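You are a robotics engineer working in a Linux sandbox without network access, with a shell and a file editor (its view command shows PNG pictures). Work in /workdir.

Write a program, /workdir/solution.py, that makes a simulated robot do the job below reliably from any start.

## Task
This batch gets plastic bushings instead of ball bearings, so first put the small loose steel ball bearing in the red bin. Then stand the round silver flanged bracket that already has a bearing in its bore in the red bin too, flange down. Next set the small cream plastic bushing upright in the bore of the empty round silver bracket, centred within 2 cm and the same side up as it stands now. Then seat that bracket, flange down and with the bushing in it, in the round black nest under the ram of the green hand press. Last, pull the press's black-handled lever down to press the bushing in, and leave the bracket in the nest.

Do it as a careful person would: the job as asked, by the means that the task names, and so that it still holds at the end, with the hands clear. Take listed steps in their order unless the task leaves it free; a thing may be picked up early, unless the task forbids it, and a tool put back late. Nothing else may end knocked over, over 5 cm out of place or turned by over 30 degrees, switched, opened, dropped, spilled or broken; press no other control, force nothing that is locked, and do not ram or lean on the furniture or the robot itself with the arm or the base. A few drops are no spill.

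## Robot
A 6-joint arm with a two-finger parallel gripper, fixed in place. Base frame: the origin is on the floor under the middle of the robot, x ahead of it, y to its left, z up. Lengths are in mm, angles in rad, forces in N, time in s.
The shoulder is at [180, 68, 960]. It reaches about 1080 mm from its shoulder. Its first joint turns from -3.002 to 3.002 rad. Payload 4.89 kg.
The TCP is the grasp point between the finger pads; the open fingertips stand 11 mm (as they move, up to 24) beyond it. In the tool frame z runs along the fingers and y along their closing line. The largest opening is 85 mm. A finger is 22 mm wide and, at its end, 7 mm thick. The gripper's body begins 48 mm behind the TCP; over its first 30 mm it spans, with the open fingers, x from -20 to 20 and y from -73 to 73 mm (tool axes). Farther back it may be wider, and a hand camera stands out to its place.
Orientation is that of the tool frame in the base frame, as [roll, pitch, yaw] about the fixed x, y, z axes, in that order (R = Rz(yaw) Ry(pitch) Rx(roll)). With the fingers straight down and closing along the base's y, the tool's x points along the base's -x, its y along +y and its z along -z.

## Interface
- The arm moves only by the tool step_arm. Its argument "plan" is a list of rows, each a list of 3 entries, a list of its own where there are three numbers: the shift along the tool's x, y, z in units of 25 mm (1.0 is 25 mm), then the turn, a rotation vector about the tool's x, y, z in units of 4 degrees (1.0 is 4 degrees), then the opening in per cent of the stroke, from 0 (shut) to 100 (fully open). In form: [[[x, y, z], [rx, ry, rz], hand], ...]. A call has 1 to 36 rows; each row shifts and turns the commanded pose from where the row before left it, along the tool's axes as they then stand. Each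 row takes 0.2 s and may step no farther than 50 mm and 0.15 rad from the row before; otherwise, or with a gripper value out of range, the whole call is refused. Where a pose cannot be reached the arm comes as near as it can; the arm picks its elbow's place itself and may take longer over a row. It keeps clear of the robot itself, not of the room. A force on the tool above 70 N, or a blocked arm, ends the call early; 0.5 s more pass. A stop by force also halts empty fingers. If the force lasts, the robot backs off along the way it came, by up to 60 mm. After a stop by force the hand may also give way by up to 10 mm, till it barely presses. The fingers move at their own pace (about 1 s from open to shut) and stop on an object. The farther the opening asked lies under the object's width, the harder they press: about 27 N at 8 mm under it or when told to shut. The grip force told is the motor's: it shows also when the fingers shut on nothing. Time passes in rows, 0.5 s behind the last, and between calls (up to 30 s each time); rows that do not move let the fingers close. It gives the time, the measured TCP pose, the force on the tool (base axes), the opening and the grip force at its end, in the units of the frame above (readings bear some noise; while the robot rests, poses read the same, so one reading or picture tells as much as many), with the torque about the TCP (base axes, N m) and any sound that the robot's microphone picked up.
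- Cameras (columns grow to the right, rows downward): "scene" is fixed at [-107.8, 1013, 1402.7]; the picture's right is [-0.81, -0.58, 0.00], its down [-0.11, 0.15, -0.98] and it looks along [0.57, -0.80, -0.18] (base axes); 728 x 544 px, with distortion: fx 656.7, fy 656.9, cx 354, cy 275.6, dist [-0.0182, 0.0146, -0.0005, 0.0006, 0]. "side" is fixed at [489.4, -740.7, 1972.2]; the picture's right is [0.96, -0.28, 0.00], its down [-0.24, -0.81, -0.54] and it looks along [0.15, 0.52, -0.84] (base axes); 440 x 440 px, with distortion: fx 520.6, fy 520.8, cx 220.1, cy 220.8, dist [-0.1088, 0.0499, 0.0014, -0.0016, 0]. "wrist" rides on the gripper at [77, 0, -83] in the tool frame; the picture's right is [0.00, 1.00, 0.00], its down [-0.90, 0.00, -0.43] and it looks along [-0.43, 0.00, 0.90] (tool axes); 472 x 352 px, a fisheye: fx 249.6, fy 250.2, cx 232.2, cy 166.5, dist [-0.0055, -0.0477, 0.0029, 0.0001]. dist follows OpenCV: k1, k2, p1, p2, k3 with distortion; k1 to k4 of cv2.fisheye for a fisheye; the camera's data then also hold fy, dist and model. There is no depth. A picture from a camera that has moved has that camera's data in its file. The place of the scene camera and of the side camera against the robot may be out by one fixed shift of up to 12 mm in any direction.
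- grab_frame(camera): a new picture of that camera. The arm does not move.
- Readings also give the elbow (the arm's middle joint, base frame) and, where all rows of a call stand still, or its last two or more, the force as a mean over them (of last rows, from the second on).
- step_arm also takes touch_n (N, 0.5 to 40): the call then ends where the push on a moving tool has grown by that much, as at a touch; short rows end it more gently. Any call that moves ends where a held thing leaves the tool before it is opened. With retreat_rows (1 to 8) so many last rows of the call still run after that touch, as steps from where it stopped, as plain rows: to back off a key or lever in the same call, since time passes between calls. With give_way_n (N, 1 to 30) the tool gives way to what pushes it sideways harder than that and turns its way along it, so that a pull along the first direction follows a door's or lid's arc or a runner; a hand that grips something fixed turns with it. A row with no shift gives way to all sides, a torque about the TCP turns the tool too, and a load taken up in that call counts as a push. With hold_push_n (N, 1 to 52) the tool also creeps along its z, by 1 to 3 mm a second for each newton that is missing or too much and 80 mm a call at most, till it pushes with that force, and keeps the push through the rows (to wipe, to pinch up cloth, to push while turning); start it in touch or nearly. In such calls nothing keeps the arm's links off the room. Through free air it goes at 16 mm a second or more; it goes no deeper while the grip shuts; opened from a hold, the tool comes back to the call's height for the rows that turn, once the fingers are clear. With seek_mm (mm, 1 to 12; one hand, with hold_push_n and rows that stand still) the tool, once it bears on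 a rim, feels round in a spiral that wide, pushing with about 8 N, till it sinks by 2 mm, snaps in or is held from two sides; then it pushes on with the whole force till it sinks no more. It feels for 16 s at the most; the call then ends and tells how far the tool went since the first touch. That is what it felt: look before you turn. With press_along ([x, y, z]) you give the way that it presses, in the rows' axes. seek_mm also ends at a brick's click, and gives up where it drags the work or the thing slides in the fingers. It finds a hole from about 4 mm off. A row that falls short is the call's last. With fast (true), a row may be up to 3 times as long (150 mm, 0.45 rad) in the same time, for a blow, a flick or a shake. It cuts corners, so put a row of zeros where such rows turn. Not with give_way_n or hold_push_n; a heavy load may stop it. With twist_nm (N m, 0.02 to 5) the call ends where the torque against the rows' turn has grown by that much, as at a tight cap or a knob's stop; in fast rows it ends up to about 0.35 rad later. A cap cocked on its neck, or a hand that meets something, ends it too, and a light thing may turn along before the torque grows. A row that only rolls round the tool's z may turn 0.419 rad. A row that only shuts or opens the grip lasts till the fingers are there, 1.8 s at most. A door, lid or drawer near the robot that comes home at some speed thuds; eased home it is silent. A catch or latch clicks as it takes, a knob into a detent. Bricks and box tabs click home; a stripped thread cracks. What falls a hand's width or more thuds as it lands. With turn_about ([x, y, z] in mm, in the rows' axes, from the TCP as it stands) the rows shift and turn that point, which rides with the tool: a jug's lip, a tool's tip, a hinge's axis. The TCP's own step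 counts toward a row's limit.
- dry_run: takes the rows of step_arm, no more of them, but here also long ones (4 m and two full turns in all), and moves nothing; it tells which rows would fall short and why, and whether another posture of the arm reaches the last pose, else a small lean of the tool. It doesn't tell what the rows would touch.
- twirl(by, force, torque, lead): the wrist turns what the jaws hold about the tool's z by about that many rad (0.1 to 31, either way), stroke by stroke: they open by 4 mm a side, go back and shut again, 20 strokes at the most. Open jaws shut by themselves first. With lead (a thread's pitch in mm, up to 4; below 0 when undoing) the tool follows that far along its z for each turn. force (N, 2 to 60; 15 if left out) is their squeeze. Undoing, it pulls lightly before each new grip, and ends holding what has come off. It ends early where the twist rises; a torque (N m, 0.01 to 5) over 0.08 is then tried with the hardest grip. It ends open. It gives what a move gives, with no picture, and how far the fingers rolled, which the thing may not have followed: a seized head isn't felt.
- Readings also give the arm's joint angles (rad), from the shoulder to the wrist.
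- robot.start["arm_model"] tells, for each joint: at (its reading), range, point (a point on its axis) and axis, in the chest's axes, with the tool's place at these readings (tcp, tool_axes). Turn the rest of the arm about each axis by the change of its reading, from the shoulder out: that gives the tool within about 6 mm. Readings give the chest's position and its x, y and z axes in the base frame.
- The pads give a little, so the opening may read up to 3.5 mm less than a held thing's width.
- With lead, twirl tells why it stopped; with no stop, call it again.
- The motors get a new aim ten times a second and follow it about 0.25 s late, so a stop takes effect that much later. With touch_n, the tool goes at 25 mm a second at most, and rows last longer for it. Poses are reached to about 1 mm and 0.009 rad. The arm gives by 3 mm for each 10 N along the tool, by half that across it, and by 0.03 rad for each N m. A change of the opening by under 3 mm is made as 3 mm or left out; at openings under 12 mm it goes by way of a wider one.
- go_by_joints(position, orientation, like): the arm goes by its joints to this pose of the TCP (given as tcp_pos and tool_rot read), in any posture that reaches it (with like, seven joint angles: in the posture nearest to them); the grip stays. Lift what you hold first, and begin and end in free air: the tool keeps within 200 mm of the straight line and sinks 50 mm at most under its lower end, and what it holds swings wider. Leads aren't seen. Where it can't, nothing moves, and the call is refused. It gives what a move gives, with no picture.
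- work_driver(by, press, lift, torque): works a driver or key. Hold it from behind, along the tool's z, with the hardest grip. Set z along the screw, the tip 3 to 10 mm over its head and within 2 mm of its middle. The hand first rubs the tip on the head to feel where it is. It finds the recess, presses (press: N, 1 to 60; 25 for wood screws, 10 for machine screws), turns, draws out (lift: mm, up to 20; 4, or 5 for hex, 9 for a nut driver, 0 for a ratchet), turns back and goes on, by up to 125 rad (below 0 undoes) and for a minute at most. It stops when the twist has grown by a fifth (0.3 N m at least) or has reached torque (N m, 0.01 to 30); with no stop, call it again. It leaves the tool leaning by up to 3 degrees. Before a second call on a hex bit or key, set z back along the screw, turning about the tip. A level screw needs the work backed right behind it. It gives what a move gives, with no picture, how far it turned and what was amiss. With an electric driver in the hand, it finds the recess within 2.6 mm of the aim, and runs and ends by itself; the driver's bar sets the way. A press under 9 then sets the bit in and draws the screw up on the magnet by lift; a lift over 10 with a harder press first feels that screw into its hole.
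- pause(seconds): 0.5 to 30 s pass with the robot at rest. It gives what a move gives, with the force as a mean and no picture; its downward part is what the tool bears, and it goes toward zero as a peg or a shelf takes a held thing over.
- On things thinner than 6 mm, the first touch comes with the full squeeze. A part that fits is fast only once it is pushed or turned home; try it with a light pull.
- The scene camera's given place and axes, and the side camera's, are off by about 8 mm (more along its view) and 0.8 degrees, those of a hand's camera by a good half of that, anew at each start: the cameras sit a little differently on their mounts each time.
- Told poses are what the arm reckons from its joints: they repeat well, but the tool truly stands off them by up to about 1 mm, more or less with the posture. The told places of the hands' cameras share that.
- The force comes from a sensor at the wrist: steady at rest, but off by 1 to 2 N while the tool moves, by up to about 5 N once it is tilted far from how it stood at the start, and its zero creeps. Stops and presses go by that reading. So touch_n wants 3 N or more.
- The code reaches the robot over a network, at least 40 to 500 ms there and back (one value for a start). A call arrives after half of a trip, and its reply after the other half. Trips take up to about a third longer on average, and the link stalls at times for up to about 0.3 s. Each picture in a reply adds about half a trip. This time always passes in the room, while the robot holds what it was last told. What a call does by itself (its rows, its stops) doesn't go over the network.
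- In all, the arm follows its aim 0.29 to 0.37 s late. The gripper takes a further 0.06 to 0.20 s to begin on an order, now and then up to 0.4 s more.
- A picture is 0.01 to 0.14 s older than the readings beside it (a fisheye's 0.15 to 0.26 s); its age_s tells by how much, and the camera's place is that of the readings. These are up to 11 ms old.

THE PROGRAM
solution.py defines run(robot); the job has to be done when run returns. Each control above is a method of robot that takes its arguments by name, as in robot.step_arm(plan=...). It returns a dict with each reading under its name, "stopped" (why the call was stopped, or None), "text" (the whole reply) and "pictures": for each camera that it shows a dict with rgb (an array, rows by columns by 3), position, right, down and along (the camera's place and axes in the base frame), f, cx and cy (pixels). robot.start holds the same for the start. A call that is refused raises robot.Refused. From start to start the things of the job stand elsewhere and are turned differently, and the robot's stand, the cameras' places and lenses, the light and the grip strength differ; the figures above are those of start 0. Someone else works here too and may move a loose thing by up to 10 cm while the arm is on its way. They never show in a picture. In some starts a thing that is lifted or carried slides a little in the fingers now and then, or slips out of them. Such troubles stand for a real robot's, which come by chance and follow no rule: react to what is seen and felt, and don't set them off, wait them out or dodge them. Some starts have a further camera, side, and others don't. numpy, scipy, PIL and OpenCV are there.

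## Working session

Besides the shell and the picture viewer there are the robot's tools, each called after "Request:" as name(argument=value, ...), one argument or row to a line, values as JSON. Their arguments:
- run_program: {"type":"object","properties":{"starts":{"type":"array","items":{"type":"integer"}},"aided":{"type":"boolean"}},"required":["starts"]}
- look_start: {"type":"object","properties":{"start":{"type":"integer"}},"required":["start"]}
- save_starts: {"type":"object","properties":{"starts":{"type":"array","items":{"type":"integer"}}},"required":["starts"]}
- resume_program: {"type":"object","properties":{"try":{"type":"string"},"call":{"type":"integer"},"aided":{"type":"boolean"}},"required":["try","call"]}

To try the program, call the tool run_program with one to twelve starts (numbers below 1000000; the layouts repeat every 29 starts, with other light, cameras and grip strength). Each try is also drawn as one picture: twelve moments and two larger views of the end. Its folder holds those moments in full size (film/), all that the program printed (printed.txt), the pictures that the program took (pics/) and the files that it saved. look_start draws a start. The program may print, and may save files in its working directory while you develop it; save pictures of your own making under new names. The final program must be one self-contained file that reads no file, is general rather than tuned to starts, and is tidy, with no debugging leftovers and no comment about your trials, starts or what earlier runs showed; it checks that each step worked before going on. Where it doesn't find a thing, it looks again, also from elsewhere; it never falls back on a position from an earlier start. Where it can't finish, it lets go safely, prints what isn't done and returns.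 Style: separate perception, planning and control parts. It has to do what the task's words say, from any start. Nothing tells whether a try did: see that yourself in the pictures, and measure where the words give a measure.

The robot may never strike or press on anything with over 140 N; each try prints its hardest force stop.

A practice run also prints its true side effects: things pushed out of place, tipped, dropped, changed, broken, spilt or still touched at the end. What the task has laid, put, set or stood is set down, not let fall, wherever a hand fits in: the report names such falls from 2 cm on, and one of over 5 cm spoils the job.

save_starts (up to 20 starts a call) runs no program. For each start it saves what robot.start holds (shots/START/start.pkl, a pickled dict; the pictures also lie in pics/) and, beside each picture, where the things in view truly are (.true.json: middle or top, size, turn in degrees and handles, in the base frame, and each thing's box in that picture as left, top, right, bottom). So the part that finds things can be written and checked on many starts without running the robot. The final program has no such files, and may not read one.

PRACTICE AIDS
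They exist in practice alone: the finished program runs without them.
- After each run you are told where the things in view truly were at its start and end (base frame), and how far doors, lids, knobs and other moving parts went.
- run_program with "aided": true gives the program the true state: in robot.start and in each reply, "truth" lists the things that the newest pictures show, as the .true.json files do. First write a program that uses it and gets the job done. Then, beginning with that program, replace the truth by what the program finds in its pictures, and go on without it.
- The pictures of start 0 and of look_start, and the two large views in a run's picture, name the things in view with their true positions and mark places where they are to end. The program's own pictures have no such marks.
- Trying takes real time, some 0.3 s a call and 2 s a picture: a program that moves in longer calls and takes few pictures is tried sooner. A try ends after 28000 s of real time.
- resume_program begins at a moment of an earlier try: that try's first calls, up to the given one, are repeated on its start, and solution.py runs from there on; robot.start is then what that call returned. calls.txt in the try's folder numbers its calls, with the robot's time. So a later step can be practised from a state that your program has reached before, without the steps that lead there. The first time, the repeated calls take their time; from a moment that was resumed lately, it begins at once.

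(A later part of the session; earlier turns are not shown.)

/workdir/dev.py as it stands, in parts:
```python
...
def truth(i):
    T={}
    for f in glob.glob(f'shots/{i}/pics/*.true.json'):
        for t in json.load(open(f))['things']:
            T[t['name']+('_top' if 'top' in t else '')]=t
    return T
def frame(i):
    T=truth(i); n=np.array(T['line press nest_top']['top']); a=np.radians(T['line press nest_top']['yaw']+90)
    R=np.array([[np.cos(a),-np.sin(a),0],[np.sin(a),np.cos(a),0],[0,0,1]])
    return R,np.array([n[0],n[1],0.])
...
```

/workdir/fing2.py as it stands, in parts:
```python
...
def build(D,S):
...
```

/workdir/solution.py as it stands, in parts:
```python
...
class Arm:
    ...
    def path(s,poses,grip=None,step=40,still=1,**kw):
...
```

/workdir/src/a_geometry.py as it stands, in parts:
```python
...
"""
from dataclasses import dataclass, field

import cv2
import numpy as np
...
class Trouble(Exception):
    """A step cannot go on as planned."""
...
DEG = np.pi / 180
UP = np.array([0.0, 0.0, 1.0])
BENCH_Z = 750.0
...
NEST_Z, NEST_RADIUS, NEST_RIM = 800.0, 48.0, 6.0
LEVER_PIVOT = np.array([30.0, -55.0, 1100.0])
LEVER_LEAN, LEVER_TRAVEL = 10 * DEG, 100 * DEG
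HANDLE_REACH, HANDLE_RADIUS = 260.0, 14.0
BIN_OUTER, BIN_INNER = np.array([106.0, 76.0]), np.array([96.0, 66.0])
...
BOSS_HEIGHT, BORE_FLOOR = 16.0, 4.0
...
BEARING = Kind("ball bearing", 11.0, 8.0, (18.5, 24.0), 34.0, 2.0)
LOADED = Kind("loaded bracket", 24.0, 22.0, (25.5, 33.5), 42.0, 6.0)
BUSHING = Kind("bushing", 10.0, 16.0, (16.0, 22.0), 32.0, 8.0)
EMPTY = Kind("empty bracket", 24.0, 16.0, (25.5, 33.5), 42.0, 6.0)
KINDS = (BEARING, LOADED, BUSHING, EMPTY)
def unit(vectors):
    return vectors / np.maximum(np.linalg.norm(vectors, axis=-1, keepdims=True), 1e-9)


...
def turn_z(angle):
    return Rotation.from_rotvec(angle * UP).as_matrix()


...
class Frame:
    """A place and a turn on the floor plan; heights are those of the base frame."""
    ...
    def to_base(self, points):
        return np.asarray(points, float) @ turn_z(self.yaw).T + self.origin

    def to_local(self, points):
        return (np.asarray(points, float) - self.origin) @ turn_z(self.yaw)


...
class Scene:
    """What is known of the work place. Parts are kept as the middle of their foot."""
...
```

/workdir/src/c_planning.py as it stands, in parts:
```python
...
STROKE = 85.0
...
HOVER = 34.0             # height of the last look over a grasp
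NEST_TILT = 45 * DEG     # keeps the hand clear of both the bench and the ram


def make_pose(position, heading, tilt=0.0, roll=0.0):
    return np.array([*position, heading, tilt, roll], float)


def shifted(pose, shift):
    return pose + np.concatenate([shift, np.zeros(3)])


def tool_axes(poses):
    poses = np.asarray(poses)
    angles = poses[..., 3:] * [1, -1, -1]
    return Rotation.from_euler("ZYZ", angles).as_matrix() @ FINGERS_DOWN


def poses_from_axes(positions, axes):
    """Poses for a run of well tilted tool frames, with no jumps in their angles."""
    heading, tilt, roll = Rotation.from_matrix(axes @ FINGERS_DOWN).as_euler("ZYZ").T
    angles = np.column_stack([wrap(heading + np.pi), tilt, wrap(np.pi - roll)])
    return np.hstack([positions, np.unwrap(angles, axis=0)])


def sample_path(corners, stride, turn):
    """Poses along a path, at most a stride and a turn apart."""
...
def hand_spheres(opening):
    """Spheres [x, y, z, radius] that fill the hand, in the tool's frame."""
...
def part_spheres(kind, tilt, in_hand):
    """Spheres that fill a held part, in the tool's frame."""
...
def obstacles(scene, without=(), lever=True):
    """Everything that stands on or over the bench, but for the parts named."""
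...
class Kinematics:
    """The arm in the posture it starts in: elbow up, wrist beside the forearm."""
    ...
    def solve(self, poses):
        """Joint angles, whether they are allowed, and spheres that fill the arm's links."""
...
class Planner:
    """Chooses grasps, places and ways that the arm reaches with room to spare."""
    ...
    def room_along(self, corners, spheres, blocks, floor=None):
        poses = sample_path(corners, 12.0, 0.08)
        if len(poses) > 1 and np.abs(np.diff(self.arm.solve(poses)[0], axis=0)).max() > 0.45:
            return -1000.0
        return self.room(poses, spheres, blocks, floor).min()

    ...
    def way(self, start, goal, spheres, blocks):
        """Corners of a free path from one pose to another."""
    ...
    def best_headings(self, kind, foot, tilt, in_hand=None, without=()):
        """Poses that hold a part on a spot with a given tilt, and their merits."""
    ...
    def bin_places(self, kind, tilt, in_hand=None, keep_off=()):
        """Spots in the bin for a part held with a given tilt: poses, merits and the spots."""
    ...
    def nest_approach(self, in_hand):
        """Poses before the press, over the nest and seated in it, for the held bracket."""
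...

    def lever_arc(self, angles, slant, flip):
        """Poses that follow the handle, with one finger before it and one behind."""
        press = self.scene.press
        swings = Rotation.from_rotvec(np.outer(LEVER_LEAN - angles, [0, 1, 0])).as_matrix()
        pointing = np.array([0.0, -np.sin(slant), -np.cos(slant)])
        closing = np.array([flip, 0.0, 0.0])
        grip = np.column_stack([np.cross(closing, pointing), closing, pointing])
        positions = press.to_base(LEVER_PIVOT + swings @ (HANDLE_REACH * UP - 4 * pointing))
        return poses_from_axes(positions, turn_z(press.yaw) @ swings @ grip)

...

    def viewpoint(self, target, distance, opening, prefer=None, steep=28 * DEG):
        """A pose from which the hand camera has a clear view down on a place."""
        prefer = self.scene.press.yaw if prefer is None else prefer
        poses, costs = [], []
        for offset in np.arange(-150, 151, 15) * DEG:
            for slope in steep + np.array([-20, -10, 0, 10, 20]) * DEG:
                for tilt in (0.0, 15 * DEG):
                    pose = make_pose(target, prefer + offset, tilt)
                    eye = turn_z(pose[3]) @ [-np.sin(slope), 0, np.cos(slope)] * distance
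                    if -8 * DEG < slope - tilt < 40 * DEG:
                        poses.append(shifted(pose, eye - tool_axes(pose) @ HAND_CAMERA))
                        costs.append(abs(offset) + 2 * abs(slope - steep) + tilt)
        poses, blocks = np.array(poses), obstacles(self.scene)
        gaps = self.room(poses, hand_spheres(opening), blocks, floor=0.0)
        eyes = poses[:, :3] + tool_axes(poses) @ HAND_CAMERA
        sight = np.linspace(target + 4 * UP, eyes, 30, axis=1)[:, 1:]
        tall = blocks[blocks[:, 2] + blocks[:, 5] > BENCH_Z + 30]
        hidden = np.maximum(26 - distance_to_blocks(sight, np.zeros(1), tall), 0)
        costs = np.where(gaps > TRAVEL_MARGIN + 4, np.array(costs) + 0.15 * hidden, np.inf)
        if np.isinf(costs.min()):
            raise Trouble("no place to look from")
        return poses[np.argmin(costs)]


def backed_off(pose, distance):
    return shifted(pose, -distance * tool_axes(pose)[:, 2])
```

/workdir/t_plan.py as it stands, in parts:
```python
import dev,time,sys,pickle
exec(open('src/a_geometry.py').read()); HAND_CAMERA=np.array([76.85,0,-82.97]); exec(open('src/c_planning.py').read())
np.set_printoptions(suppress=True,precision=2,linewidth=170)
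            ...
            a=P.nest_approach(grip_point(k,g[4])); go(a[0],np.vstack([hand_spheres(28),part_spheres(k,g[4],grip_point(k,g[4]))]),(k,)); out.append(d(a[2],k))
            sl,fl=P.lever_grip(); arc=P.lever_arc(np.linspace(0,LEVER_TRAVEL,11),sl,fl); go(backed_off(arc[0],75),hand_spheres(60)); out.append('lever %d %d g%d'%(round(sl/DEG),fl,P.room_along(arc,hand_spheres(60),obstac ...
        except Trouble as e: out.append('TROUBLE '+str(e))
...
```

View /workdir/v/a.png

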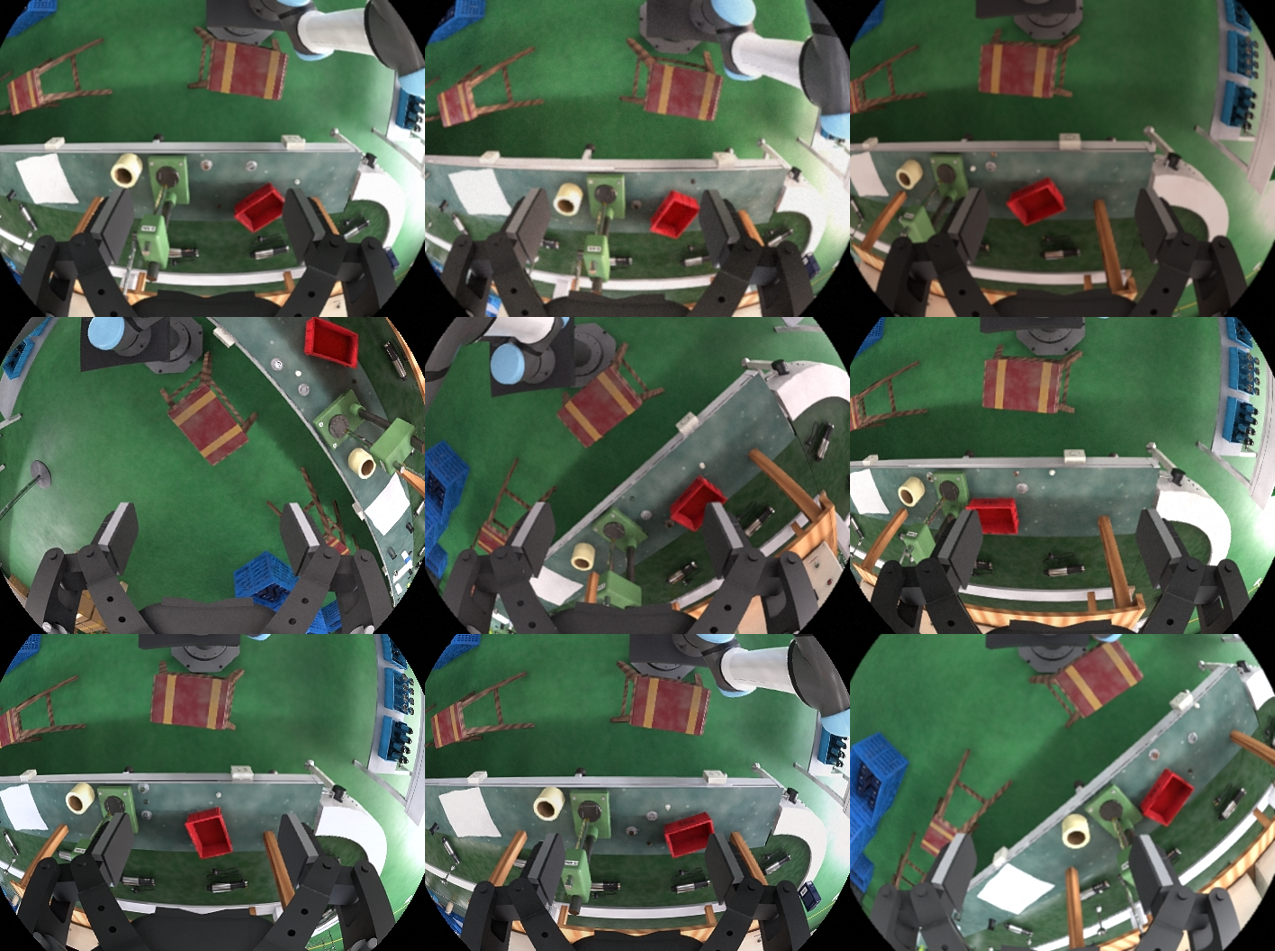

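View /workdir/v/b.png

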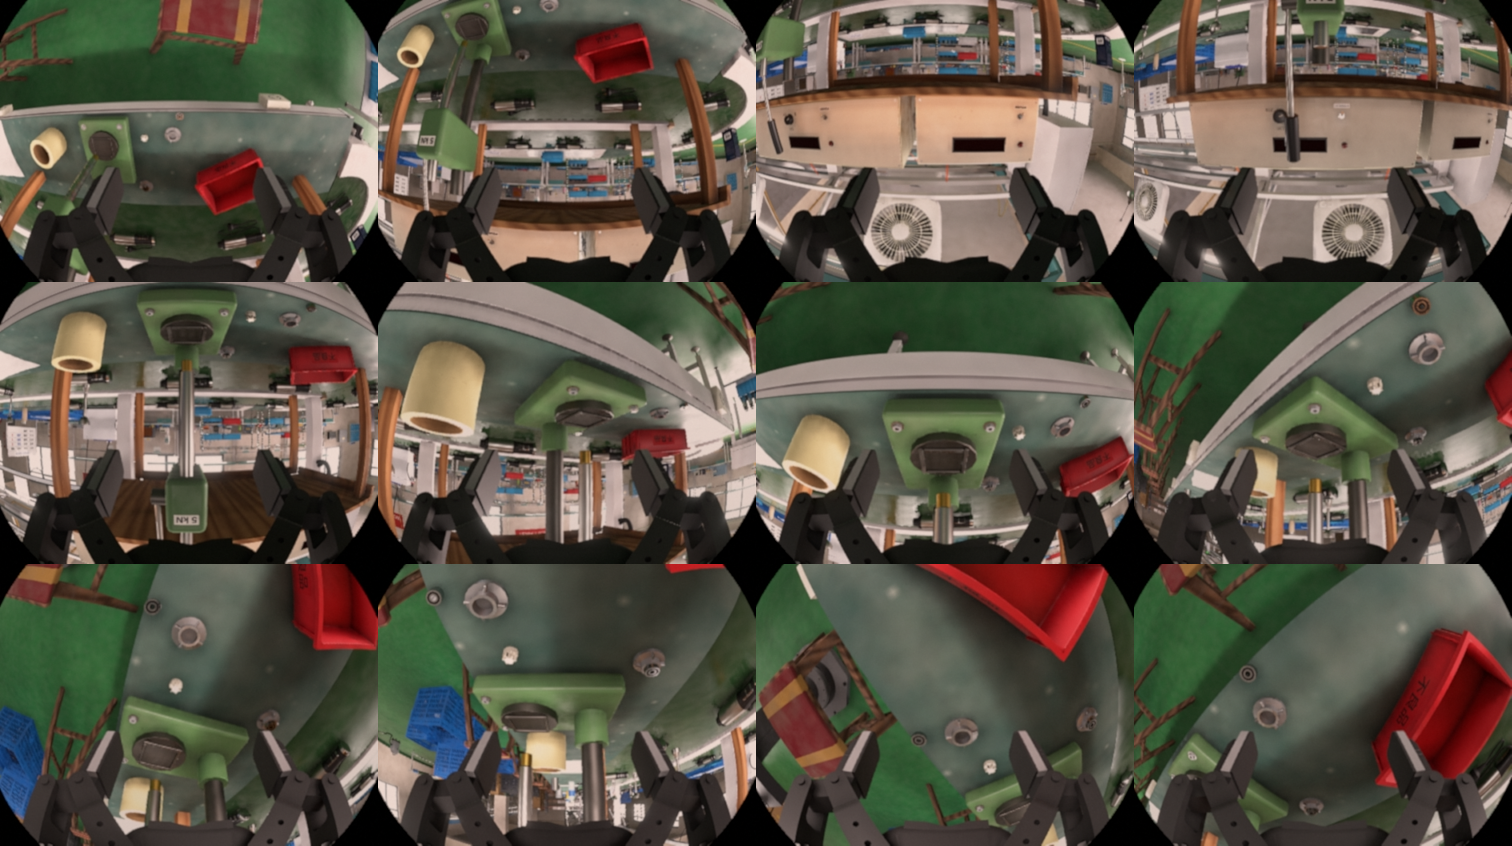

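```bash
cd /workdir; python - <<'E'
s=open('src/c_planning.py').read()
a=s.index('    def lever_arc('); b=s.index('    def viewpoint(')
s=s[:a]+'''    def lever_arc(self, angles, around, slant, flip):
        """Poses that turn with the handle, with one finger before it and one behind."""
        press = self.scene.press
        swings = Rotation.from_rotvec(np.outer(LEVER_LEAN - angles, [0, 1, 0])).as_matrix()
        pointing = turn_z(-around) @ [np.sin(slant), 0.0, -np.cos(slant)]
        closing = turn_z(-around) @ [0.0, flip, 0.0]
        grip = np.column_stack([np.cross(closing, pointing), closing, pointing])
        positions = press.to_base(LEVER_PIVOT + swings @ (HANDLE_REACH * UP + 2 * pointing))
        return poses_from_axes(positions, turn_z(press.yaw) @ swings @ grip)

    def lever_grip(self):
        """How far round the handle, how slanted and which side up the hand holds it."""
        blocks, spheres = obstacles(self.scene, lever=False), hand_spheres(HANDLE_OPENING)
        best, best_merit = None, -np.inf
        for grip in product(np.arange(35, 76, 5) * DEG, np.arange(70, 91, 5) * DEG, (1, -1)):
            arc = self.lever_arc(np.linspace(0, LEVER_TRAVEL, 11), *grip)
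            corners = np.array([backed_off(arc[0], HANDLE_STANDOFF), *arc])
            joints, allowed = self.arm.solve(corners)[:2]
            merit = grip[0] + 1.5 * min(joints[:, 2].min(), 0.7) + np.sin(joints[:, 4]).min()
            merit -= max(np.abs(joints[:, 5]).max() - 2.5, 0)
            if allowed.all() and merit > best_merit:
                if self.room_along(corners, spheres, blocks) > 12:
                    best, best_merit = grip, merit
        if best is None:
            raise Trouble("the arm cannot follow the lever")
        return best

'''+s[b:]
s=s.replace("NEST_TILT = 45 * DEG     # keeps the hand clear of both the bench and the ram\n","NEST_TILT = 45 * DEG     # keeps the hand clear of both the bench and the ram\nHANDLE_OPENING, HANDLE_STANDOFF = 56.0, 75.0\n")
open('src/c_planning.py','w').write(s)
s=open('src/a_geometry.py').read()
s=s.replace("from dataclasses import dataclass, field\n","from dataclasses import dataclass, field\nfrom itertools import product\n").replace("HANDLE_REACH, HANDLE_RADIUS = 260.0, 14.0","HANDLE_REACH, HANDLE_RADIUS = 236.0, 14.0")
open('src/a_geometry.py','w').write(s)
s=open('t_plan.py').read()
s=s.replace("sl,fl=P.lever_grip(); arc=P.lever_arc(np.linspace(0,LEVER_TRAVEL,11),sl,fl)","g=P.lever_grip(); arc=P.lever_arc(np.linspace(0,LEVER_TRAVEL,11),*g)").replace("'lever %d %d g%d'%(round(sl/DEG),fl,","'lever %d %d %d g%d'%(round(g[0]/DEG),round(g[1]/DEG),g[2],")
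open('t_plan.py','w').write(s)
E
python t_plan.py | tail -29
```

```text
0 w12 w12 (h-25 t0 g15) w70 (h-4 t0 g18) w70 (h-33 t0 g34) w69 (h11 t0 g12) w65 (h7 t0 g40) (h-17 t0 g60) w12 (h-17 t45 g23) w12 (h0 t45 g7) w106 lever 70 70 1 g23 2s
1 w12 w12 (h-7 t0 g42) w66 (h19 t0 g18) w65 (h-24 t8 g18) w121 (h19 t8 g12) w64 (h1 t8 g60) (h0 t8 g22) w12 (h0 t45 g23) w71 (h0 t45 g7) w99 lever 65 85 1 g26 2s
2 w12 w12 (h-23 t0 g58) w73 (h36 t0 g18) w64 (h-7 t8 g20) w123 (h50 t8 g15) w63 (h4 t0 g24) (h-6 t0 g60) w12 (h-6 t45 g23) w12 (h0 t45 g7) w106 lever 70 70 1 g23 2s
3 w12 w12 (h-20 t0 g60) w65 (h4 t0 g27) w69 (h-30 t8 g27) w68 (h-9 t8 g7) w64 (h1 t8 g49) (h-35 t8 g25) w123 (h-20 t45 g23) w84 (h0 t45 g7) w106 lever 70 70 1 g23 3s
4 w12 w12 (h-26 t0 g15) w72 (h-27 t0 g18) w70 (h-28 t0 g18) w70 (h-42 t0 g12) w63 (h-1 t8 g37) (h-25 t8 g21) w12 (h-25 t45 g15) w97 (h0 t45 g7) w99 lever 65 85 1 g26 2s
5 w11 w12 (h-80 t0 g15) w67 (h-57 t0 g18) w61 (h-26 t-22 g23) w69 (h122 t-22 g14) w68 (h4 t0 g60) (h42 t0 g16) w12 (h-39 t45 g17) w159 (h0 t45 g7) w99 lever 65 85 1 g26 2s
6 w12 w12 (h-31 t0 g26) w54 (h-15 t0 g18) w79 (h-56 t30 g7) w136 (h29 t30 g10) w67 (h-30 t0 g16) (h-24 t0 g60) w32 (h-24 t45 g23) w42 (h0 t45 g7) w95 lever 60 85 1 g26 2s
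7 w12 w12 (h-15 t0 g42) w70 (h-13 t0 g24) w70 (h-30 t0 g60) w61 (h-13 t0 g15) w61 (h-78 t8 g12) (h-21 t8 g22) w146 (h-21 t45 g23) w79 (h0 t45 g7) w106 lever 70 70 1 g23 2s
8 w12 w12 (h-20 t0 g34) w85 (h-27 t0 g17) w90 (h-24 t15 g57) w46 (h-27 t15 g15) w40 (h-27 t0 g60) (h-11 t0 g60) w12 (h-11 t45 g23) w35 (h0 t45 g7) w106 lever 70 70 1 g23 2s
9 w12 w12 (h-15 t0 g34) w69 (h-9 t0 g27) w67 (h53 t-22 g60) w123 (h-9 t-22 g9) w61 (h-19 t0 g36) (h-16 t0 g21) w12 (h-16 t45 g23) w43 (h0 t45 g7) w106 lever 70 70 1 g23 3s
10 w12 w12 (h-66 t0 g15) w67 (h-18 t0 g35) w82 (h-83 t0 g14) w80 (h-78 t0 g7) w64 (h75 t0 g16) (h-28 t0 g60) w132 (h-28 t45 g23) w12 (h0 t45 g7) w106 lever 70 70 1 g23 2s
11 w12 w12 (h-24 t8 g25) w64 (h2 t8 g17) w132 (h75 t-22 g15) w155 (h137 t-22 g14) w163 (h-6 t0 g40) (h-2 t0 g60) w12 (h-2 t45 g23) w11 (h0 t45 g7) w95 lever 60 85 1 g26 2s
12 w12 w12 (h0 t0 g37) w69 (h-16 t0 g18) w246 (h-39 t15 g23) w285 (h-47 t15 g15) w66 (h5 t0 g60) (h-58 t0 g14) w83 (h-73 t45 g15) w109 (h0 t45 g7) w106 lever 70 70 1 g23 2s
13 w12 w12 (h-33 t0 g14) w70 (h-13 t0 g35) w45 (h-22 t0 g43) w43 (h-73 t0 g7) w65 (h1 t0 g22) (h-8 t0 g48) w36 (h-8 t45 g23) w12 (h0 t45 g7) w106 lever 70 70 1 g23 3s
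14 w12 w12 (h-26 t0 g15) w73 (h6 t0 g24) w135 (h80 t-8 g22) w133 (h-8 t-8 g13) w62 (h-18 t0 g14) (h-17 t0 g60) w12 (h-17 t45 g23) w42 (h0 t45 g7) w106 lever 70 70 1 g23 2s
15 w12 w264 (h-23 t0 g14) w122 (h-95 t0 g18) w40 (h-71 t0 g60) w54 (h-110 t0 g12) w47 (h-72 t0 g24) (h-77 t0 g60) w12 (h-77 t45 g23) w42 (h0 t45 g7) w106 lever 75 90 1 g21 3s
16 w12 w12 (h-25 t0 g25) w41 (h-42 t0 g18) w312 (h-90 t0 g15) w399 (h2 t0 g15) w94 (h-12 t0 g60) (h-15 t0 g33) w11 (h-15 t45 g23) w12 (h0 t45 g7) w95 lever 60 85 1 g26 2s
17 w12 w27 (h-90 t0 g6) w84 (h4 t0 g24) w65 (h86 t-22 g16) w440 (h-130 t-22 g14) w39 (h9 t0 g15) (h-22 t0 g60) w12 (h-22 t45 g23) w12 (h0 t45 g7) w106 lever 70 70 1 g23 2s
18 w12 w12 (h-5 t8 g52) w69 (h14 t8 g12) w68 (h-34 t-8 g14) w114 (h59 t-8 g13) w72 (h3 t0 g60) (h-13 t0 g60) w12 (h-13 t45 g23) w12 (h0 t45 g7) w99 lever 65 85 1 g26 2s
19 w12 w11 (h-17 t8 g60) w59 (h14 t8 g17) w63 (h55 t-22 g15) w349 (h-180 t-22 g14) w275 (h0 t15 g60) (h-13 t15 g43) w12 (h-13 t45 g23) w43 (h0 t45 g7) w99 lever 65 85 1 g26 2s
20 w12 w12 (h-25 t0 g15) w66 (h-17 t0 g18) w33 (h-16 t0 g36) w42 (h-62 t0 g15) w47 (h-47 t0 g40) (h0 t0 g15) w12 (h-6 t45 g19) w78 (h0 t45 g7) w106 lever 70 70 1 g23 2s
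21 w12 w12 (h59 t15 g10) w63 (h-68 t15 g22) w65 (h-17 t0 g27) w60 (h-9 t0 g7) w65 (h7 t0 g60) (h-24 t0 g34) w106 (h-24 t45 g23) w12 (h0 t45 g7) w106 lever 70 70 1 g23 3s
22 w12 w12 (h-18 t15 g53) w69 (h0 t15 g18) w65 (h-7 t0 g40) w83 (h15 t0 g12) w48 (h-25 t0 g60) (h-23 t0 g60) w12 (h-23 t45 g23) w11 (h0 t45 g7) w106 lever 70 70 1 g23 2s
23 w12 w12 (h-29 t0 g40) w72 (h-4 t0 g35) w64 (h-47 t8 g17) w118 (h-35 t8 g7) w64 (h-41 t0 g16) (h-21 t0 g16) w121 (h-21 t45 g23) w42 (h0 t45 g7) w106 lever 70 70 1 g23 3s
24 w11 w12 (h-57 t0 g18) w67 (h-12 t0 g27) w65 (h-19 t0 g50) w67 (h-56 t0 g7) w12 (h5 t0 g60) (h2 t0 g60) w12 (h2 t45 g23) w12 (h0 t45 g7) w106 lever 70 70 1 g23 3s
25 w12 w28 (h-88 t0 g5) w147 (h13 t0 g24) w285 (h103 t-22 g11) w541 (h-121 t-22 g14) w43 (h-27 t0 g60) (h-9 t0 g59) w12 (h-9 t45 g23) w12 (h0 t45 g7) w106 lever 70 70 1 g23 2s
26 w12 w12 (h-15 t0 g27) w36 (h-4 t0 g35) w66 (h-17 t0 g59) w66 (h-65 t0 g7) w62 (h-3 t0 g49) (h-8 t0 g60) w12 (h-8 t45 g23) w11 (h0 t45 g7) w106 lever 70 70 1 g23 2s
27 w12 w12 (h-7 t22 g35) w68 (h-75 t22 g16) w63 (h-11 t15 g35) w119 (h-45 t15 g7) w40 (h0 t0 g60) (h-12 t0 g60) w11 (h-12 t45 g23) w12 (h0 t45 g7) w99 lever 65 85 1 g26 2s
28 w12 w26 (h20 t0 g16) w66 (h29 t0 g18) w144 (h41 t-22 g18) w442 (h-150 t-22 g14) w65 (h-2 t0 g60) (h-9 t0 g24) w12 (h-9 t45 g23) w12 (h0 t45 g7) w99 lever 65 85 1 g26 2s
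```

```bash
cd /workdir; cat > src/d_control.py <<'E'
# ======================================================================================
# Control
# ======================================================================================

MAX_ROWS, ROW_SHIFT, ROW_TURN = 36, 25.0, 4 * DEG
TRAVEL_STRIDE, CARRY_STRIDE, GUARDED_STRIDE, FEELING_STRIDE = 38.0, 24.0, 5.0, 1.5
DEAD_BAND, DEAD_TURN = 1.2, 0.006      # how far the arm may rest from the pose it was told
GUARD_FORCE, TOUCH_FORCE, PRESS_FORCE = 7.0, 4.0, 18.0
BIN_HOVER = 98.0
ATTEMPTS = 5


class Arm:
    """Drives the robot along paths, and keeps track of the pose that it was last told."""

    def __init__(self, robot):
        self.robot, self.reading = robot, robot.start
        self.told_position, self.told_axes = self.position, self.axes
        self.pose = make_pose(self.position, np.arctan2(-self.axes[1, 0], -self.axes[0, 0]))
        self.trim = np.zeros(3)
        self.opening = self.width

    @property
    def position(self):
        return np.array(self.reading["tcp_pos"], float)

    @property
    def axes(self):
        return Rotation.from_euler("xyz", self.reading["tool_rot"]).as_matrix()

    @property
    def width(self):
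        return self.reading["gripper_width"]

    def send(self, poses, **options):
        """One call of the robot, with a row for each pose."""
        rows, grip = [], float(np.clip(100 * self.opening / STROKE, 0, 100))
        position, axes = self.told_position, self.told_axes
        for target, turned in zip(poses[:, :3] + self.trim, tool_axes(poses)):
            turn = Rotation.from_matrix(axes.T @ turned).as_rotvec()
            shift = axes.T @ (target - position)
            rows.append([np.round(shift / ROW_SHIFT, 6).tolist(),
                         np.round(turn / ROW_TURN, 6).tolist(), grip])
            position, axes = target, turned
        try:
            self.reading = self.robot.step_arm(plan=rows, **options)
        except self.robot.Refused as refusal:
            raise Trouble(f"a move was refused: {refusal}") from refusal
        if self.reading["stopped"]:
            self.take_stock(sample_path([self.pose, *poses], 2.0, 0.01))
        else:
            self.pose = poses[-1]
            self.reckon(position, axes)
        return self.reading["stopped"]

    def reckon(self, position, axes):
        """Keep the told pose within the arm's dead band of the measured one."""
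        slack = position - self.position
        twist = Rotation.from_matrix(self.axes.T @ axes).as_rotvec()
        band = DEAD_BAND + 0.3 * np.linalg.norm(self.reading["ft_force"])
        turn = DEAD_TURN + 0.03 * np.linalg.norm(self.reading["ft_torque"])
        self.told_position = self.position + unit(slack) * min(np.linalg.norm(slack), band)
        twist = unit(twist) * min(np.linalg.norm(twist), turn)
        self.told_axes = self.axes @ Rotation.from_rotvec(twist).as_matrix()

    def take_stock(self, path):
        """After a stop, go on from where the tool got to."""
        self.told_position, self.told_axes, self.trim = self.position, self.axes, np.zeros(3)
        misses = (np.linalg.norm(path[:, :3] - self.position, axis=1)
                  + 200 * np.linalg.norm(tool_axes(path) - self.axes, axis=(1, 2)))
        self.pose = make_pose(self.position, *path[np.argmin(misses), 3:])

    def follow(self, corners, stride=TRAVEL_STRIDE, touch=None, smooth=False):
        """Move through the corners. With a touch force, tells whether a touch ended the move."""
        poses, corners = [self.pose], [self.pose, *corners]
        for start, end in zip(corners, corners[1:]):
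            if np.abs(end - start).max() > 1e-6:
                poses.extend(sample_path([start, end], stride, 0.12)[1:])
                poses.extend([] if smooth else [end])
        poses = np.array([*poses, corners[-1]])
        options = {"touch_n": touch} if touch else {}
        for first in range(0, len(poses), MAX_ROWS):
            stopped = self.send(poses[first:first + MAX_ROWS], **options)
            if stopped and touch and "as much as was asked" in stopped:
                return True
            if stopped:
                raise Trouble(stopped)
        return False

    def settle(self):
        """Take up what the arm falls short of its pose, for the moves that follow."""
        for _ in range(2):
            miss = self.pose[:3] - self.position
            if np.linalg.norm(miss[:2]) > 0.3:
                self.trim = np.clip(self.trim + miss * [1, 1, 0], -2.0, 2.0)
                self.follow([])

    def set_opening(self, opening):
        if abs(opening - self.opening) > 1:
            self.opening = opening
            self.send(self.pose[None])

    def picture(self):
        """A picture of the hand camera, taken when the arm has come to rest."""
        self.send(np.array([self.pose] * 2))
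        return self.robot.grab_frame(camera="wrist")["pictures"]["wrist"]


@dataclass
class Hold:
    """A part in the fingers, and where its foot lies in the tool's frame."""
    kind: Kind
    in_hand: np.ndarray
    tilt: float


class Job:
    """The steps of the job. Each one checks its result and can be tried again."""

    def __init__(self, robot):
        self.arm, self.scene = Arm(robot), Scene()
        self.planner = Planner(Kinematics(robot.start), self.scene)
        self.eyes = Eyes(robot.start, self.scene)
        self.hold = None
        self.binned = []

    # ---- moving and looking ----

    def travel(self, goal, without=()):
        """Go to a pose by a free way; the last stretch down is guarded."""
        arm, hold = self.arm, self.hold
        spheres = hand_spheres(arm.width)
        if hold:
            spheres = np.vstack([spheres, part_spheres(hold.kind, hold.tilt, hold.in_hand)])
        *free, goal = self.planner.way(arm.pose, goal, spheres, obstacles(self.scene, without))
        arm.trim = np.zeros(3)
        arm.follow(free, CARRY_STRIDE if hold else TRAVEL_STRIDE)
        if np.abs(goal - arm.pose).max() > 1e-6:
            self.approach(goal)
        self.check_hold()

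    def approach(self, pose):
        """Move slowly through what should be free air."""
        start = self.arm.pose
        if self.arm.follow([pose], GUARDED_STRIDE, touch=GUARD_FORCE):
            self.arm.follow([start], 2 * GUARDED_STRIDE)
            raise Trouble("the hand met something")

    def look(self, tag=""):
        """Take a picture; each one also tells where the bin stands now."""
        view = self.eyes.view(self.arm.picture(), self.arm.position, self.arm.axes, self.arm.width, tag)
        self.eyes.update_bin(view)
        return view

    def look_at(self, place, distance, tag="", **how):
        self.travel(self.planner.viewpoint(place, distance, self.arm.width, **how))
        return self.look(tag)

    def find_station(self):
        """Find the press, and with it the bench; then measure it from nearer and nearer."""
        self.arm.set_opening(STROKE)
        self.scene.press = self.eyes.rough_press()
        press = self.scene.press
        self.travel(make_pose(press.to_base([-200, 200, 1170]), press.yaw))
        views = [self.look("over")]
        nest = press.to_base([0, 0, NEST_Z])
        views.append(self.look_at(nest, 270, "nestA", steep=40 * DEG))
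        views.append(self.look_at(nest, 270, "nestB", steep=35 * DEG, prefer=press.yaw - 60 * DEG))

    def survey(self):
        press = self.scene.press
        for v in (150, 340, 530):
            self.look_at(press.to_base([70, v, BENCH_Z]), 330, "survey", steep=20 * DEG)
        self.eyes.all_parts()
        for kind in (EMPTY, BUSHING, LOADED):
            self.inspect(kind)

    def inspect(self, kind):
        """Measure a part from close by."""
        view = self.look_at(self.scene.parts[kind], 190, "close " + kind.label, steep=15 * DEG)
        self.scene.parts[kind] = self.eyes.measure(view, kind)

    # ---- taking and setting down ----

    def check_hold(self):
        hold = self.hold
        if hold and not hold.kind.widths[0] <= self.arm.width <= hold.kind.widths[1]:
            raise Trouble(f"the {hold.kind.label} is not held as it should be")

    def take(self, kind, merit_of_place, **how):
        """Look at a part, close in on it, look again, grip it and lift it."""
        arm, parts = self.arm, self.scene.parts
        self.inspect(kind)
        grasp = self.planner.grasp(kind, merit_of_place, **how)
        arm.set_opening(kind.opening)
        self.travel(shifted(grasp, HOVER * UP))
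        foot = self.eyes.measure(self.look("hover " + kind.label), kind)
        change, parts[kind] = foot - parts[kind], foot
        if np.linalg.norm(change) > 4:
            raise Trouble(f"the {kind.label} has moved")
        grasp = shifted(arm.pose, change - HOVER * UP)
        arm.follow([shifted(grasp, HOVER * UP)])
        self.approach(grasp)
        in_hand = arm.axes.T @ (foot - arm.position) * [1, 0, 1]
        arm.set_opening(0.0)
        self.hold = Hold(kind, in_hand, grasp[4])
        self.check_hold()
        arm.follow([shifted(grasp, 14 * UP)], GUARDED_STRIDE)
        self.check_hold()
        del parts[kind]
        self.look("held " + kind.label)

    def feel_down(self, pose, above, below):
        """Lower the held part till it touches; returns the height over the pose, or None."""
        near = shifted(pose, above * UP)
        touched = (self.arm.pose[2] > near[2] + 1
                   and self.arm.follow([near], GUARDED_STRIDE, touch=GUARD_FORCE)
                   or self.arm.follow([shifted(pose, -below * UP)], FEELING_STRIDE, TOUCH_FORCE))
        self.check_hold()
        return self.arm.position[2] - pose[2] if touched else None

    def let_go(self, foot):
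        kind, self.hold = self.hold.kind, None
        self.arm.set_opening(kind.opening)
        self.scene.parts[kind] = foot

    # ---- the steps ----

    def put_in_bin(self, kind):
        planner, scene = self.planner, self.scene
        others = [scene.parts[other] for other in self.binned]
        if not self.hold:
            self.take(kind, lambda tilt: planner.bin_places(kind, tilt, None, others)[1].max())
        poses, merits, spots = planner.bin_places(kind, self.hold.tilt, self.hold.in_hand, others)
        if np.isinf(merits.max()):
            raise Trouble("the hand has no room in the bin")
        pose, spot, planned = poses[np.argmax(merits)], spots[np.argmax(merits)], scene.bin
        self.travel(shifted(pose, BIN_HOVER * UP))
        self.look("bin " + kind.label)
        if np.linalg.norm(planned.to_local(spot) - scene.bin.to_local(spot)) > 4:
            raise Trouble("the bin has moved")
        above = self.arm.pose
        height = self.feel_down(shifted(above, -BIN_HOVER * UP), 10, 4)
        print("bin touch", height)
        if height is None or height > 12:
            self.arm.follow([above], CARRY_STRIDE)
            raise Trouble("the floor of the bin was not felt")
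        self.let_go(spot)
        self.arm.follow([shifted(self.arm.pose, HOVER * UP)], GUARDED_STRIDE)
        self.look("inbin " + kind.label)
        self.arm.follow([above], CARRY_STRIDE)
        self.binned.append(kind)

    def fit_bushing(self):
        planner, parts = self.planner, self.scene.parts

        def places(tilt, in_hand=None):
            seat = parts[EMPTY] + BORE_FLOOR * UP
            return planner.best_headings(BUSHING, seat + 4 * UP, tilt, in_hand, (EMPTY,))

        if not self.hold:
            self.take(BUSHING, lambda tilt: places(tilt)[1].max())
        poses, merits = places(self.hold.tilt, self.hold.in_hand)
        self.travel(shifted(poses[np.argmax(merits)], (HOVER + 8) * UP))
        foot = self.eyes.measure(self.look("bore"), EMPTY)
        change, parts[EMPTY] = foot - parts[EMPTY], foot
        if np.linalg.norm(change) > 4:
            raise Trouble("the empty bracket has moved")
        seated = shifted(self.arm.pose, change - (HOVER + 12) * UP)
        self.arm.follow([shifted(seated, HOVER * UP)])
        self.approach(shifted(seated, 19 * UP))
        self.arm.settle()
        self.look("bore2")
        height = self.feel_down(seated, 19, 2)
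        print("bore touch", height)
        self.let_go(foot + BORE_FLOOR * UP)
        self.arm.follow([shifted(self.arm.pose, HOVER * UP)], GUARDED_STRIDE)
        self.look("fitted")
        del parts[BUSHING]

    def seat_bracket(self):
        arm = self.arm
        if not self.hold:
            self.take(EMPTY, lambda tilt: np.inf, tilts=(NEST_TILT / DEG,))
        before, over, seated = self.planner.nest_approach(self.hold.in_hand)
        self.travel(before)
        turns = (arm.pose - before) * [0, 0, 0, 1, 1, 1]
        before, over, seated = before + turns, over + turns, seated + turns
        self.look("before")
        self.approach(over)
        arm.settle()
        self.look("overnest")
        height = self.feel_down(seated, NEST_RIM + 7, 3)
        print("nest touch", height)
        self.let_go(self.scene.press.to_base([0, 0, NEST_Z]))
        arm.follow([shifted(seated, 9 * UP), backed_off(shifted(seated, 9 * UP), 25), before], GUARDED_STRIDE)
        self.look("seated")
        self.look_at(self.scene.parts[EMPTY], 200, "seated2", steep=45 * DEG)

    def pull_lever(self):
        arm, angles = self.arm, np.linspace(0, LEVER_TRAVEL, 101)
        arc = self.planner.lever_arc(angles, *self.planner.lever_grip())
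        arm.set_opening(HANDLE_OPENING)
        standoff = backed_off(arc[0], HANDLE_STANDOFF)
        self.travel(standoff)
        arc = arc + (arm.pose - standoff) * [0, 0, 0, 1, 1, 1]
        standoff = arm.pose
        self.look("lever")
        self.approach(arc[0])
        arm.set_opening(0.0)
        print("lever width", arm.width, arm.reading["ft_force"])
        for k in range(0, 80, 20):
            arm.follow(arc[k + 4:k + 21:4], CARRY_STRIDE, smooth=True)
            print(k + 20, arm.width, arm.reading["ft_force"], arm.reading["ft_torque"], self.eyes.lever(arm.reading))
        touched = arm.follow(arc[81:], 2.5, touch=PRESS_FORCE, smooth=True)
        reached = int(np.argmin(np.linalg.norm(arc[:, :3] - arm.position, axis=1)))
        print("pressed", touched, reached, arm.width, arm.reading["ft_force"], self.eyes.lever(arm.reading), arm.reading["text"][-200:])
        arm.follow([*arc[:reached][::-4], arc[0]], CARRY_STRIDE, smooth=True)
        arm.set_opening(HANDLE_OPENING)
        arm.follow([standoff], 2 * GUARDED_STRIDE)
        self.look_at(self.scene.parts[EMPTY], 250, "end", steep=45 * DEG)

    def recover(self):
        """After a trouble: let go of what is not held properly."""
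        try:
            self.check_hold()
        except Trouble:
            kind = self.hold.kind
            print("LOST", kind.label, self.arm.width, self.arm.position)
            self.let_go(self.arm.position + self.arm.axes @ self.hold.in_hand)
            self.look("lost " + kind.label)
            self.scene.parts[kind] = self.eyes.measure(None, kind)

    def attempt(self, step, *arguments):
        for left in reversed(range(ATTEMPTS)):
            try:
                return step(*arguments)
            except Trouble as trouble:
                print(f"Trouble: {trouble}")
                if not left:
                    raise
                self.recover()


def run(robot):
    job = Job(robot)
    steps = [("find the press", job.find_station),
             ("find the parts", job.survey),
             ("put the ball bearing in the bin", job.put_in_bin, BEARING),
             ("stand the loaded bracket in the bin", job.put_in_bin, LOADED),
             ("set the bushing in the empty bracket", job.fit_bushing),
             ("seat the bracket in the nest", job.seat_bracket),
             ("pull the lever", job.pull_lever)]
    for done, (_, *step) in enumerate(steps):
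        try:
            job.attempt(*step)
        except Trouble:
            print("Not done: " + "; ".join(name for name, *_ in steps[done:]))
            return
    print("The job is done.")
E
cat > src/b_stub.py <<'E'
import pickle
HAND_CAMERA = np.array([76.85, 0, -82.97])
NAMES=dict(zip(KINDS,('ball bearing','loaded bearing bracket','drive coupling','bearing bracket')))
TRUTH={}; LOG=[]
def note(r):
    seen=set()
    for t in r.get('truth',[]):
        n=t['name']+('_top' if 'top' in t else '')
        if n in seen or ('moves' in t and 'ball' in n): n+='_2'
        seen.add(n); TRUTH[n]=t
class Spy:
    def __init__(s,r): s.r=r; s.start=r.start; s.Refused=r.Refused; note(r.start)
    def step_arm(s,**k):
        r=s.r.step_arm(**k); note(r); LOG.append(({a:b for a,b in r.items() if a not in('text','pictures')},len(k['plan']),k.get('touch_n'))); return r
    def grab_frame(s,**k):
        r=s.r.grab_frame(**k); note(r); return r
class Eyes:
    def __init__(s,start,scene): s.scene=scene; s.n=0; pickle.dump(start,open('start.pkl','wb'))
    def view(s,pic,position,axes,width,tag):
        pickle.dump(dict(pic=pic,position=position,axes=axes,width=width,tag=tag,truth=dict(TRUTH),call=len(LOG)),open('p%02d.pkl'%s.n,'wb')); s.n+=1
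    def update_bin(s,view):
        b=TRUTH['red reject bin']; s.scene.bin=Frame(*b['centre'][:2],b['yaw']*DEG)
    def rough_press(s):
        n=TRUTH['line press nest_top']; f=Frame(*n['top'][:2],(n['yaw']+90)*DEG); s.update_bin(None)
        s.scene.tape=Frame(*f.to_base([30,-190,0])[:2],0); s.all_parts(); return f
    def all_parts(s):
        for k in KINDS:
            if NAMES[k] in TRUTH: s.scene.parts[k]=s.measure(None,k)
    def measure(s,view,k):
        t=TRUTH[NAMES[k]]
        if t['tilt']>10: print('TILTED',t)
        return np.array([*t['centre'][:2],t['foot_top_z'][0]],float)
    def lever(s,r): return [(t['name'],t['now']) for t in r['truth'] if 'now' in t and 'press' in t['name']]
E
cat > src/z_stub.py <<'E'
_run=run
def run(robot):
    try: _run(Spy(robot))
    finally: pickle.dump(LOG,open('log.pkl','wb'))
E
cat > build.sh <<'E'
#!/bin/bash
# build.sh stub | dev | final
cd /workdir/src
case $1 in
 stub) F="a_geometry.py b_stub.py c_planning.py d_control.py z_stub.py";;
 dev) F="a_geometry.py b_perception.py c_planning.py d_control.py z_dev.py";;
 *) F="a_geometry.py b_perception.py c_planning.py d_control.py";;
esac
python - $F <<'P'
import sys
open('../solution.py','w').write('\n\n\n'.join(open(f).read().strip('\n') for f in sys.argv[1:])+'\n')
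P
cd ..; python -c "import solution" && wc -l solution.py
E
chmod +x build.sh; ./build.sh stub; python -c "
import dev
for k,v in dev.truth(0).items(): print(k,{a:b for a,b in v.items() if a not in ('box','name')})"
```

```text
969 solution.py
ball bearing {'centre': [925.0, -164.0, 754.0], 'size': [22.0, 21.0, 8.0], 'yaw': 40.0, 'tilt': 0, 'foot_top_z': [750.0, 758.0]}
red reject bin {'centre': [909.0, 27.0, 787.0], 'size': [200.0, 140.0, 75.0], 'yaw': -49.0, 'tilt': 0, 'foot_top_z': [750.0, 825.0]}
loaded bearing bracket {'centre': [703.0, -221.0, 758.0], 'size': [48.0, 46.0, 16.0], 'yaw': 66.0, 'tilt': 0, 'foot_top_z': [750.0, 766.0]}
red reject bin_top {'top': [909.0, 27.0, 753.0], 'size': [190.0, 130.0], 'yaw': -49.0}
drive coupling {'centre': [793.0, 190.0, 758.0], 'size': [20.0, 20.0, 16.0], 'yaw': 129.0, 'tilt': 0, 'foot_top_z': [750.0, 766.0]}
bearing bracket {'centre': [709.0, -33.0, 758.0], 'size': [48.0, 46.0, 16.0], 'yaw': 88.0, 'tilt': 0, 'foot_top_z': [750.0, 766.0]}
line press nest_top {'top': [740.0, -380.0, 800.0], 'size': [54.0, 54.0], 'yaw': -90.0}
line press lever {'centre': [799.0, -434.0, 1265.0], 'handles': [[814.0, -435.0, 1350.0]], 'moves': 'turns', 'axis': [0.0, -1.0, 0.0], 'pivot': [770.0, -380.0, 1100.0], 'now': -0.0, 'shut_open': [0.0, 100.0]}
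```

Request:
run_program(
  starts=[0],
  aided=true,
)

```text
start 0: the program ran to its end; ended at 215 s after 126 calls; force stops 0; side effects: none; picture: runs/008_start0/film.png
truly, at the start (base frame, mm): ball bearing middle [925.0, -164.0, 754.0], turned 40.0 degrees; red reject bin middle [909.0, 27.0, 787.0], turned -49.0 degrees; loaded bearing bracket middle [703.0, -221.0, 758.0], turned 66.0 degrees; red reject bin top [909.0, 27.0, 753.0], turned -49.0 degrees; drive coupling middle [793.0, 190.0, 758.0], turned 129.0 degrees; bearing bracket middle [709.0, -33.0, 758.0], turned 88.0 degrees; line press nest top [740.0, -380.0, 800.0], turned -90.0 degrees; line press lever middle [799.0, -434.0, 1265.0], turned to -0.0 degrees (shut 0.0, open 100.0)
truly, at the end (base frame, mm): red reject bin middle [909.0, 27.0, 787.0], turned -49.0 degrees; loaded bearing bracket middle [900.0, -8.0, 762.0], turned 141.0 degrees; red reject bin top [909.0, 27.0, 753.0], turned -49.0 degrees; drive coupling middle [740.0, -380.0, 812.0], turned 120.0 degrees; bearing bracket middle [740.0, -380.0, 808.0], turned 111.0 degrees; line press nest top [740.0, -380.0, 800.0], turned -90.0 degrees; line press lever middle [799.0, -434.0, 1265.0], turned to -0.0 degrees (shut 0.0, open 100.0); tape roll middle [706.0, -550.0, 822.0], turned -150.0 degrees; tape roll middle [706.0, -550.0, 774.0], turned 180.0 degrees; line press ram middle [740.0, -380.0, 1025.0], slid to 0.0 (shut 0.0, open 40.0)
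truly, parts that move: line press lever turns from 0 (shut) to 100 (open) degrees: -0 at the start, -0 to -0 on the way, -0 at the end; line press ram slides from 0 (shut) to 40 (open) mm: 0 at the start, 0 to 0 on the way, 0 at the end; ball bearing slides from 0 (shut) to 6 (open) mm: 0 at the start, 0 to 0 on the way, 0 at the end; voltage source power switch turns from 0 (shut) to 50 (open) degrees: -0 at the start, -0 to -0 on the way, -0 at the end; power meter power switch turns from 0 (shut) to 50 (open) degrees: -0 at the start, -0 to -0 on the way, -0 at the end
bin touch 1.1005548037171593
bin touch 1.0999900165073768
bore touch 4.399413710159706
nest touch 0.3141976772270709
Trouble: no place to look from
Trouble: no place to look from
Trouble: no place to look from
Trouble: no place to look from
Trouble: no place to look from
Not done: seat the bracket in the nest; pull the lever
```

```bash
cd /workdir; sed -i 's/for tilt in (0.0, 15 \* DEG):/for tilt in np.array([0, 15, 30, 45]) * DEG:/' src/c_planning.py; ./build.sh stub
```

```text
969 solution.py
```

Request:
run_program(
  starts=[1],
  aided=true,
)

```text
start 1: the program ran to its end; ended at 298 s after 178 calls; force stops 0; side effects: none; picture: runs/009_start1/film.png
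truly, at the start (base frame, mm): ball bearing middle [749.0, 3.0, 754.0], turned 89.0 degrees; red reject bin middle [913.0, -70.0, 787.0], turned 154.0 degrees; loaded bearing bracket middle [878.0, -246.0, 758.0], turned 164.0 degrees; red reject bin top [913.0, -70.0, 753.0], turned 154.0 degrees; drive coupling middle [972.0, 140.0, 758.0], turned 111.0 degrees; bearing bracket middle [823.0, 104.0, 758.0], turned 57.0 degrees; line press nest top [790.0, -380.0, 800.0], turned -90.0 degrees; line press lever middle [849.0, -434.0, 1265.0], turned to -0.0 degrees (shut 0.0, open 100.0)
truly, at the end (base frame, mm): ball bearing middle [892.0, -58.0, 758.0], turned 127.0 degrees; red reject bin middle [913.0, -70.0, 787.0], turned 154.0 degrees; loaded bearing bracket middle [949.0, -87.0, 762.0], turned -153.0 degrees; red reject bin top [913.0, -70.0, 753.0], turned 154.0 degrees; drive coupling middle [792.0, -379.0, 812.0], turned 116.0 degrees; bearing bracket middle [791.0, -380.0, 808.0], turned 57.0 degrees; line press nest top [790.0, -380.0, 800.0], turned -90.0 degrees; line press lever middle [849.0, -434.0, 1265.0], turned to -0.0 degrees (shut 0.0, open 100.0); line press ram middle [790.0, -380.0, 1025.0], slid to 0.0 (shut 0.0, open 40.0); tape roll middle [820.0, -550.0, 822.0], turned -150.0 degrees; tape roll middle [820.0, -550.0, 774.0], turned 180.0 degrees; ball bearing middle [949.0, -87.0, 772.0], slid to 0.0 (shut 0.0, open 6.0)
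truly, parts that move: line press lever turns from 0 (shut) to 100 (open) degrees: -0 at the start, -0 to 87.1 on the way, -0 at the end; line press ram slides from 0 (shut) to 40 (open) mm: 0 at the start, 0 to 34.8 on the way, 0 at the end; ball bearing slides from 0 (shut) to 6 (open) mm: 0 at the start, 0 to 0 on the way, 0 at the end; power meter power switch turns from 0 (shut) to 50 (open) degrees: -0 at the start, -0 to -0 on the way, -0 at the end; voltage source dial turns from 0 (shut) to 240 (open) degrees: 0 at the start, 0 to 0 on the way, 0 at the end; voltage source power switch turns from 0 (shut) to 50 (open) degrees: -0 at the start, -0 to -0 on the way, -0 at the end
Trouble: stopped in row 6: the held thing left the tool; the commanded pose is now the measured one
LOST ball bearing 0.0 [748.4   3.  862.4]
Trouble: stopped in row 6: the held thing left the tool; the commanded pose is now the measured one
LOST ball bearing 0.0 [749.    4.5 862.1]
bin touch 4.103416490855693
bin touch 1.4006053328091639
bore touch 4.694670987206223
nest touch 0.19820520109465178
lever width 27.2 [-7.3, -0.9, -0.7]
20 27.2 [0.6, -2.5, 2.9] [-0.27, 0.06, 0.08] [('line press lever', 19.4), ('line press ram', 7.8)]
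40 27.6 [-0.2, -1.0, 3.1] [0.24, 0.0, -0.23] [('line press lever', 39.2), ('line press ram', 15.7)]
60 27.6 [-3.7, -0.6, 5.8] [-0.31, 0.12, 0.26] [('line press lever', 59.2), ('line press ram', 23.7)]
80 27.6 [-5.7, 0.8, 4.3] [0.07, 0.11, -0.1] [('line press lever', 79.1), ('line press ram', 31.6)]
pressed True 87 27.6 [-3.6, 0.1, 12.1] [('line press lever', 87.1), ('line press ram', 34.8)] 003], [0.0, 1.0, -0.0002], [-0.0003, 0.0002, 1.0]]
stopped in row 23: the force on the tool changed by as much as was asked; the commanded pose now lies on the row's line, as far along as the tool got
The job is done.
```

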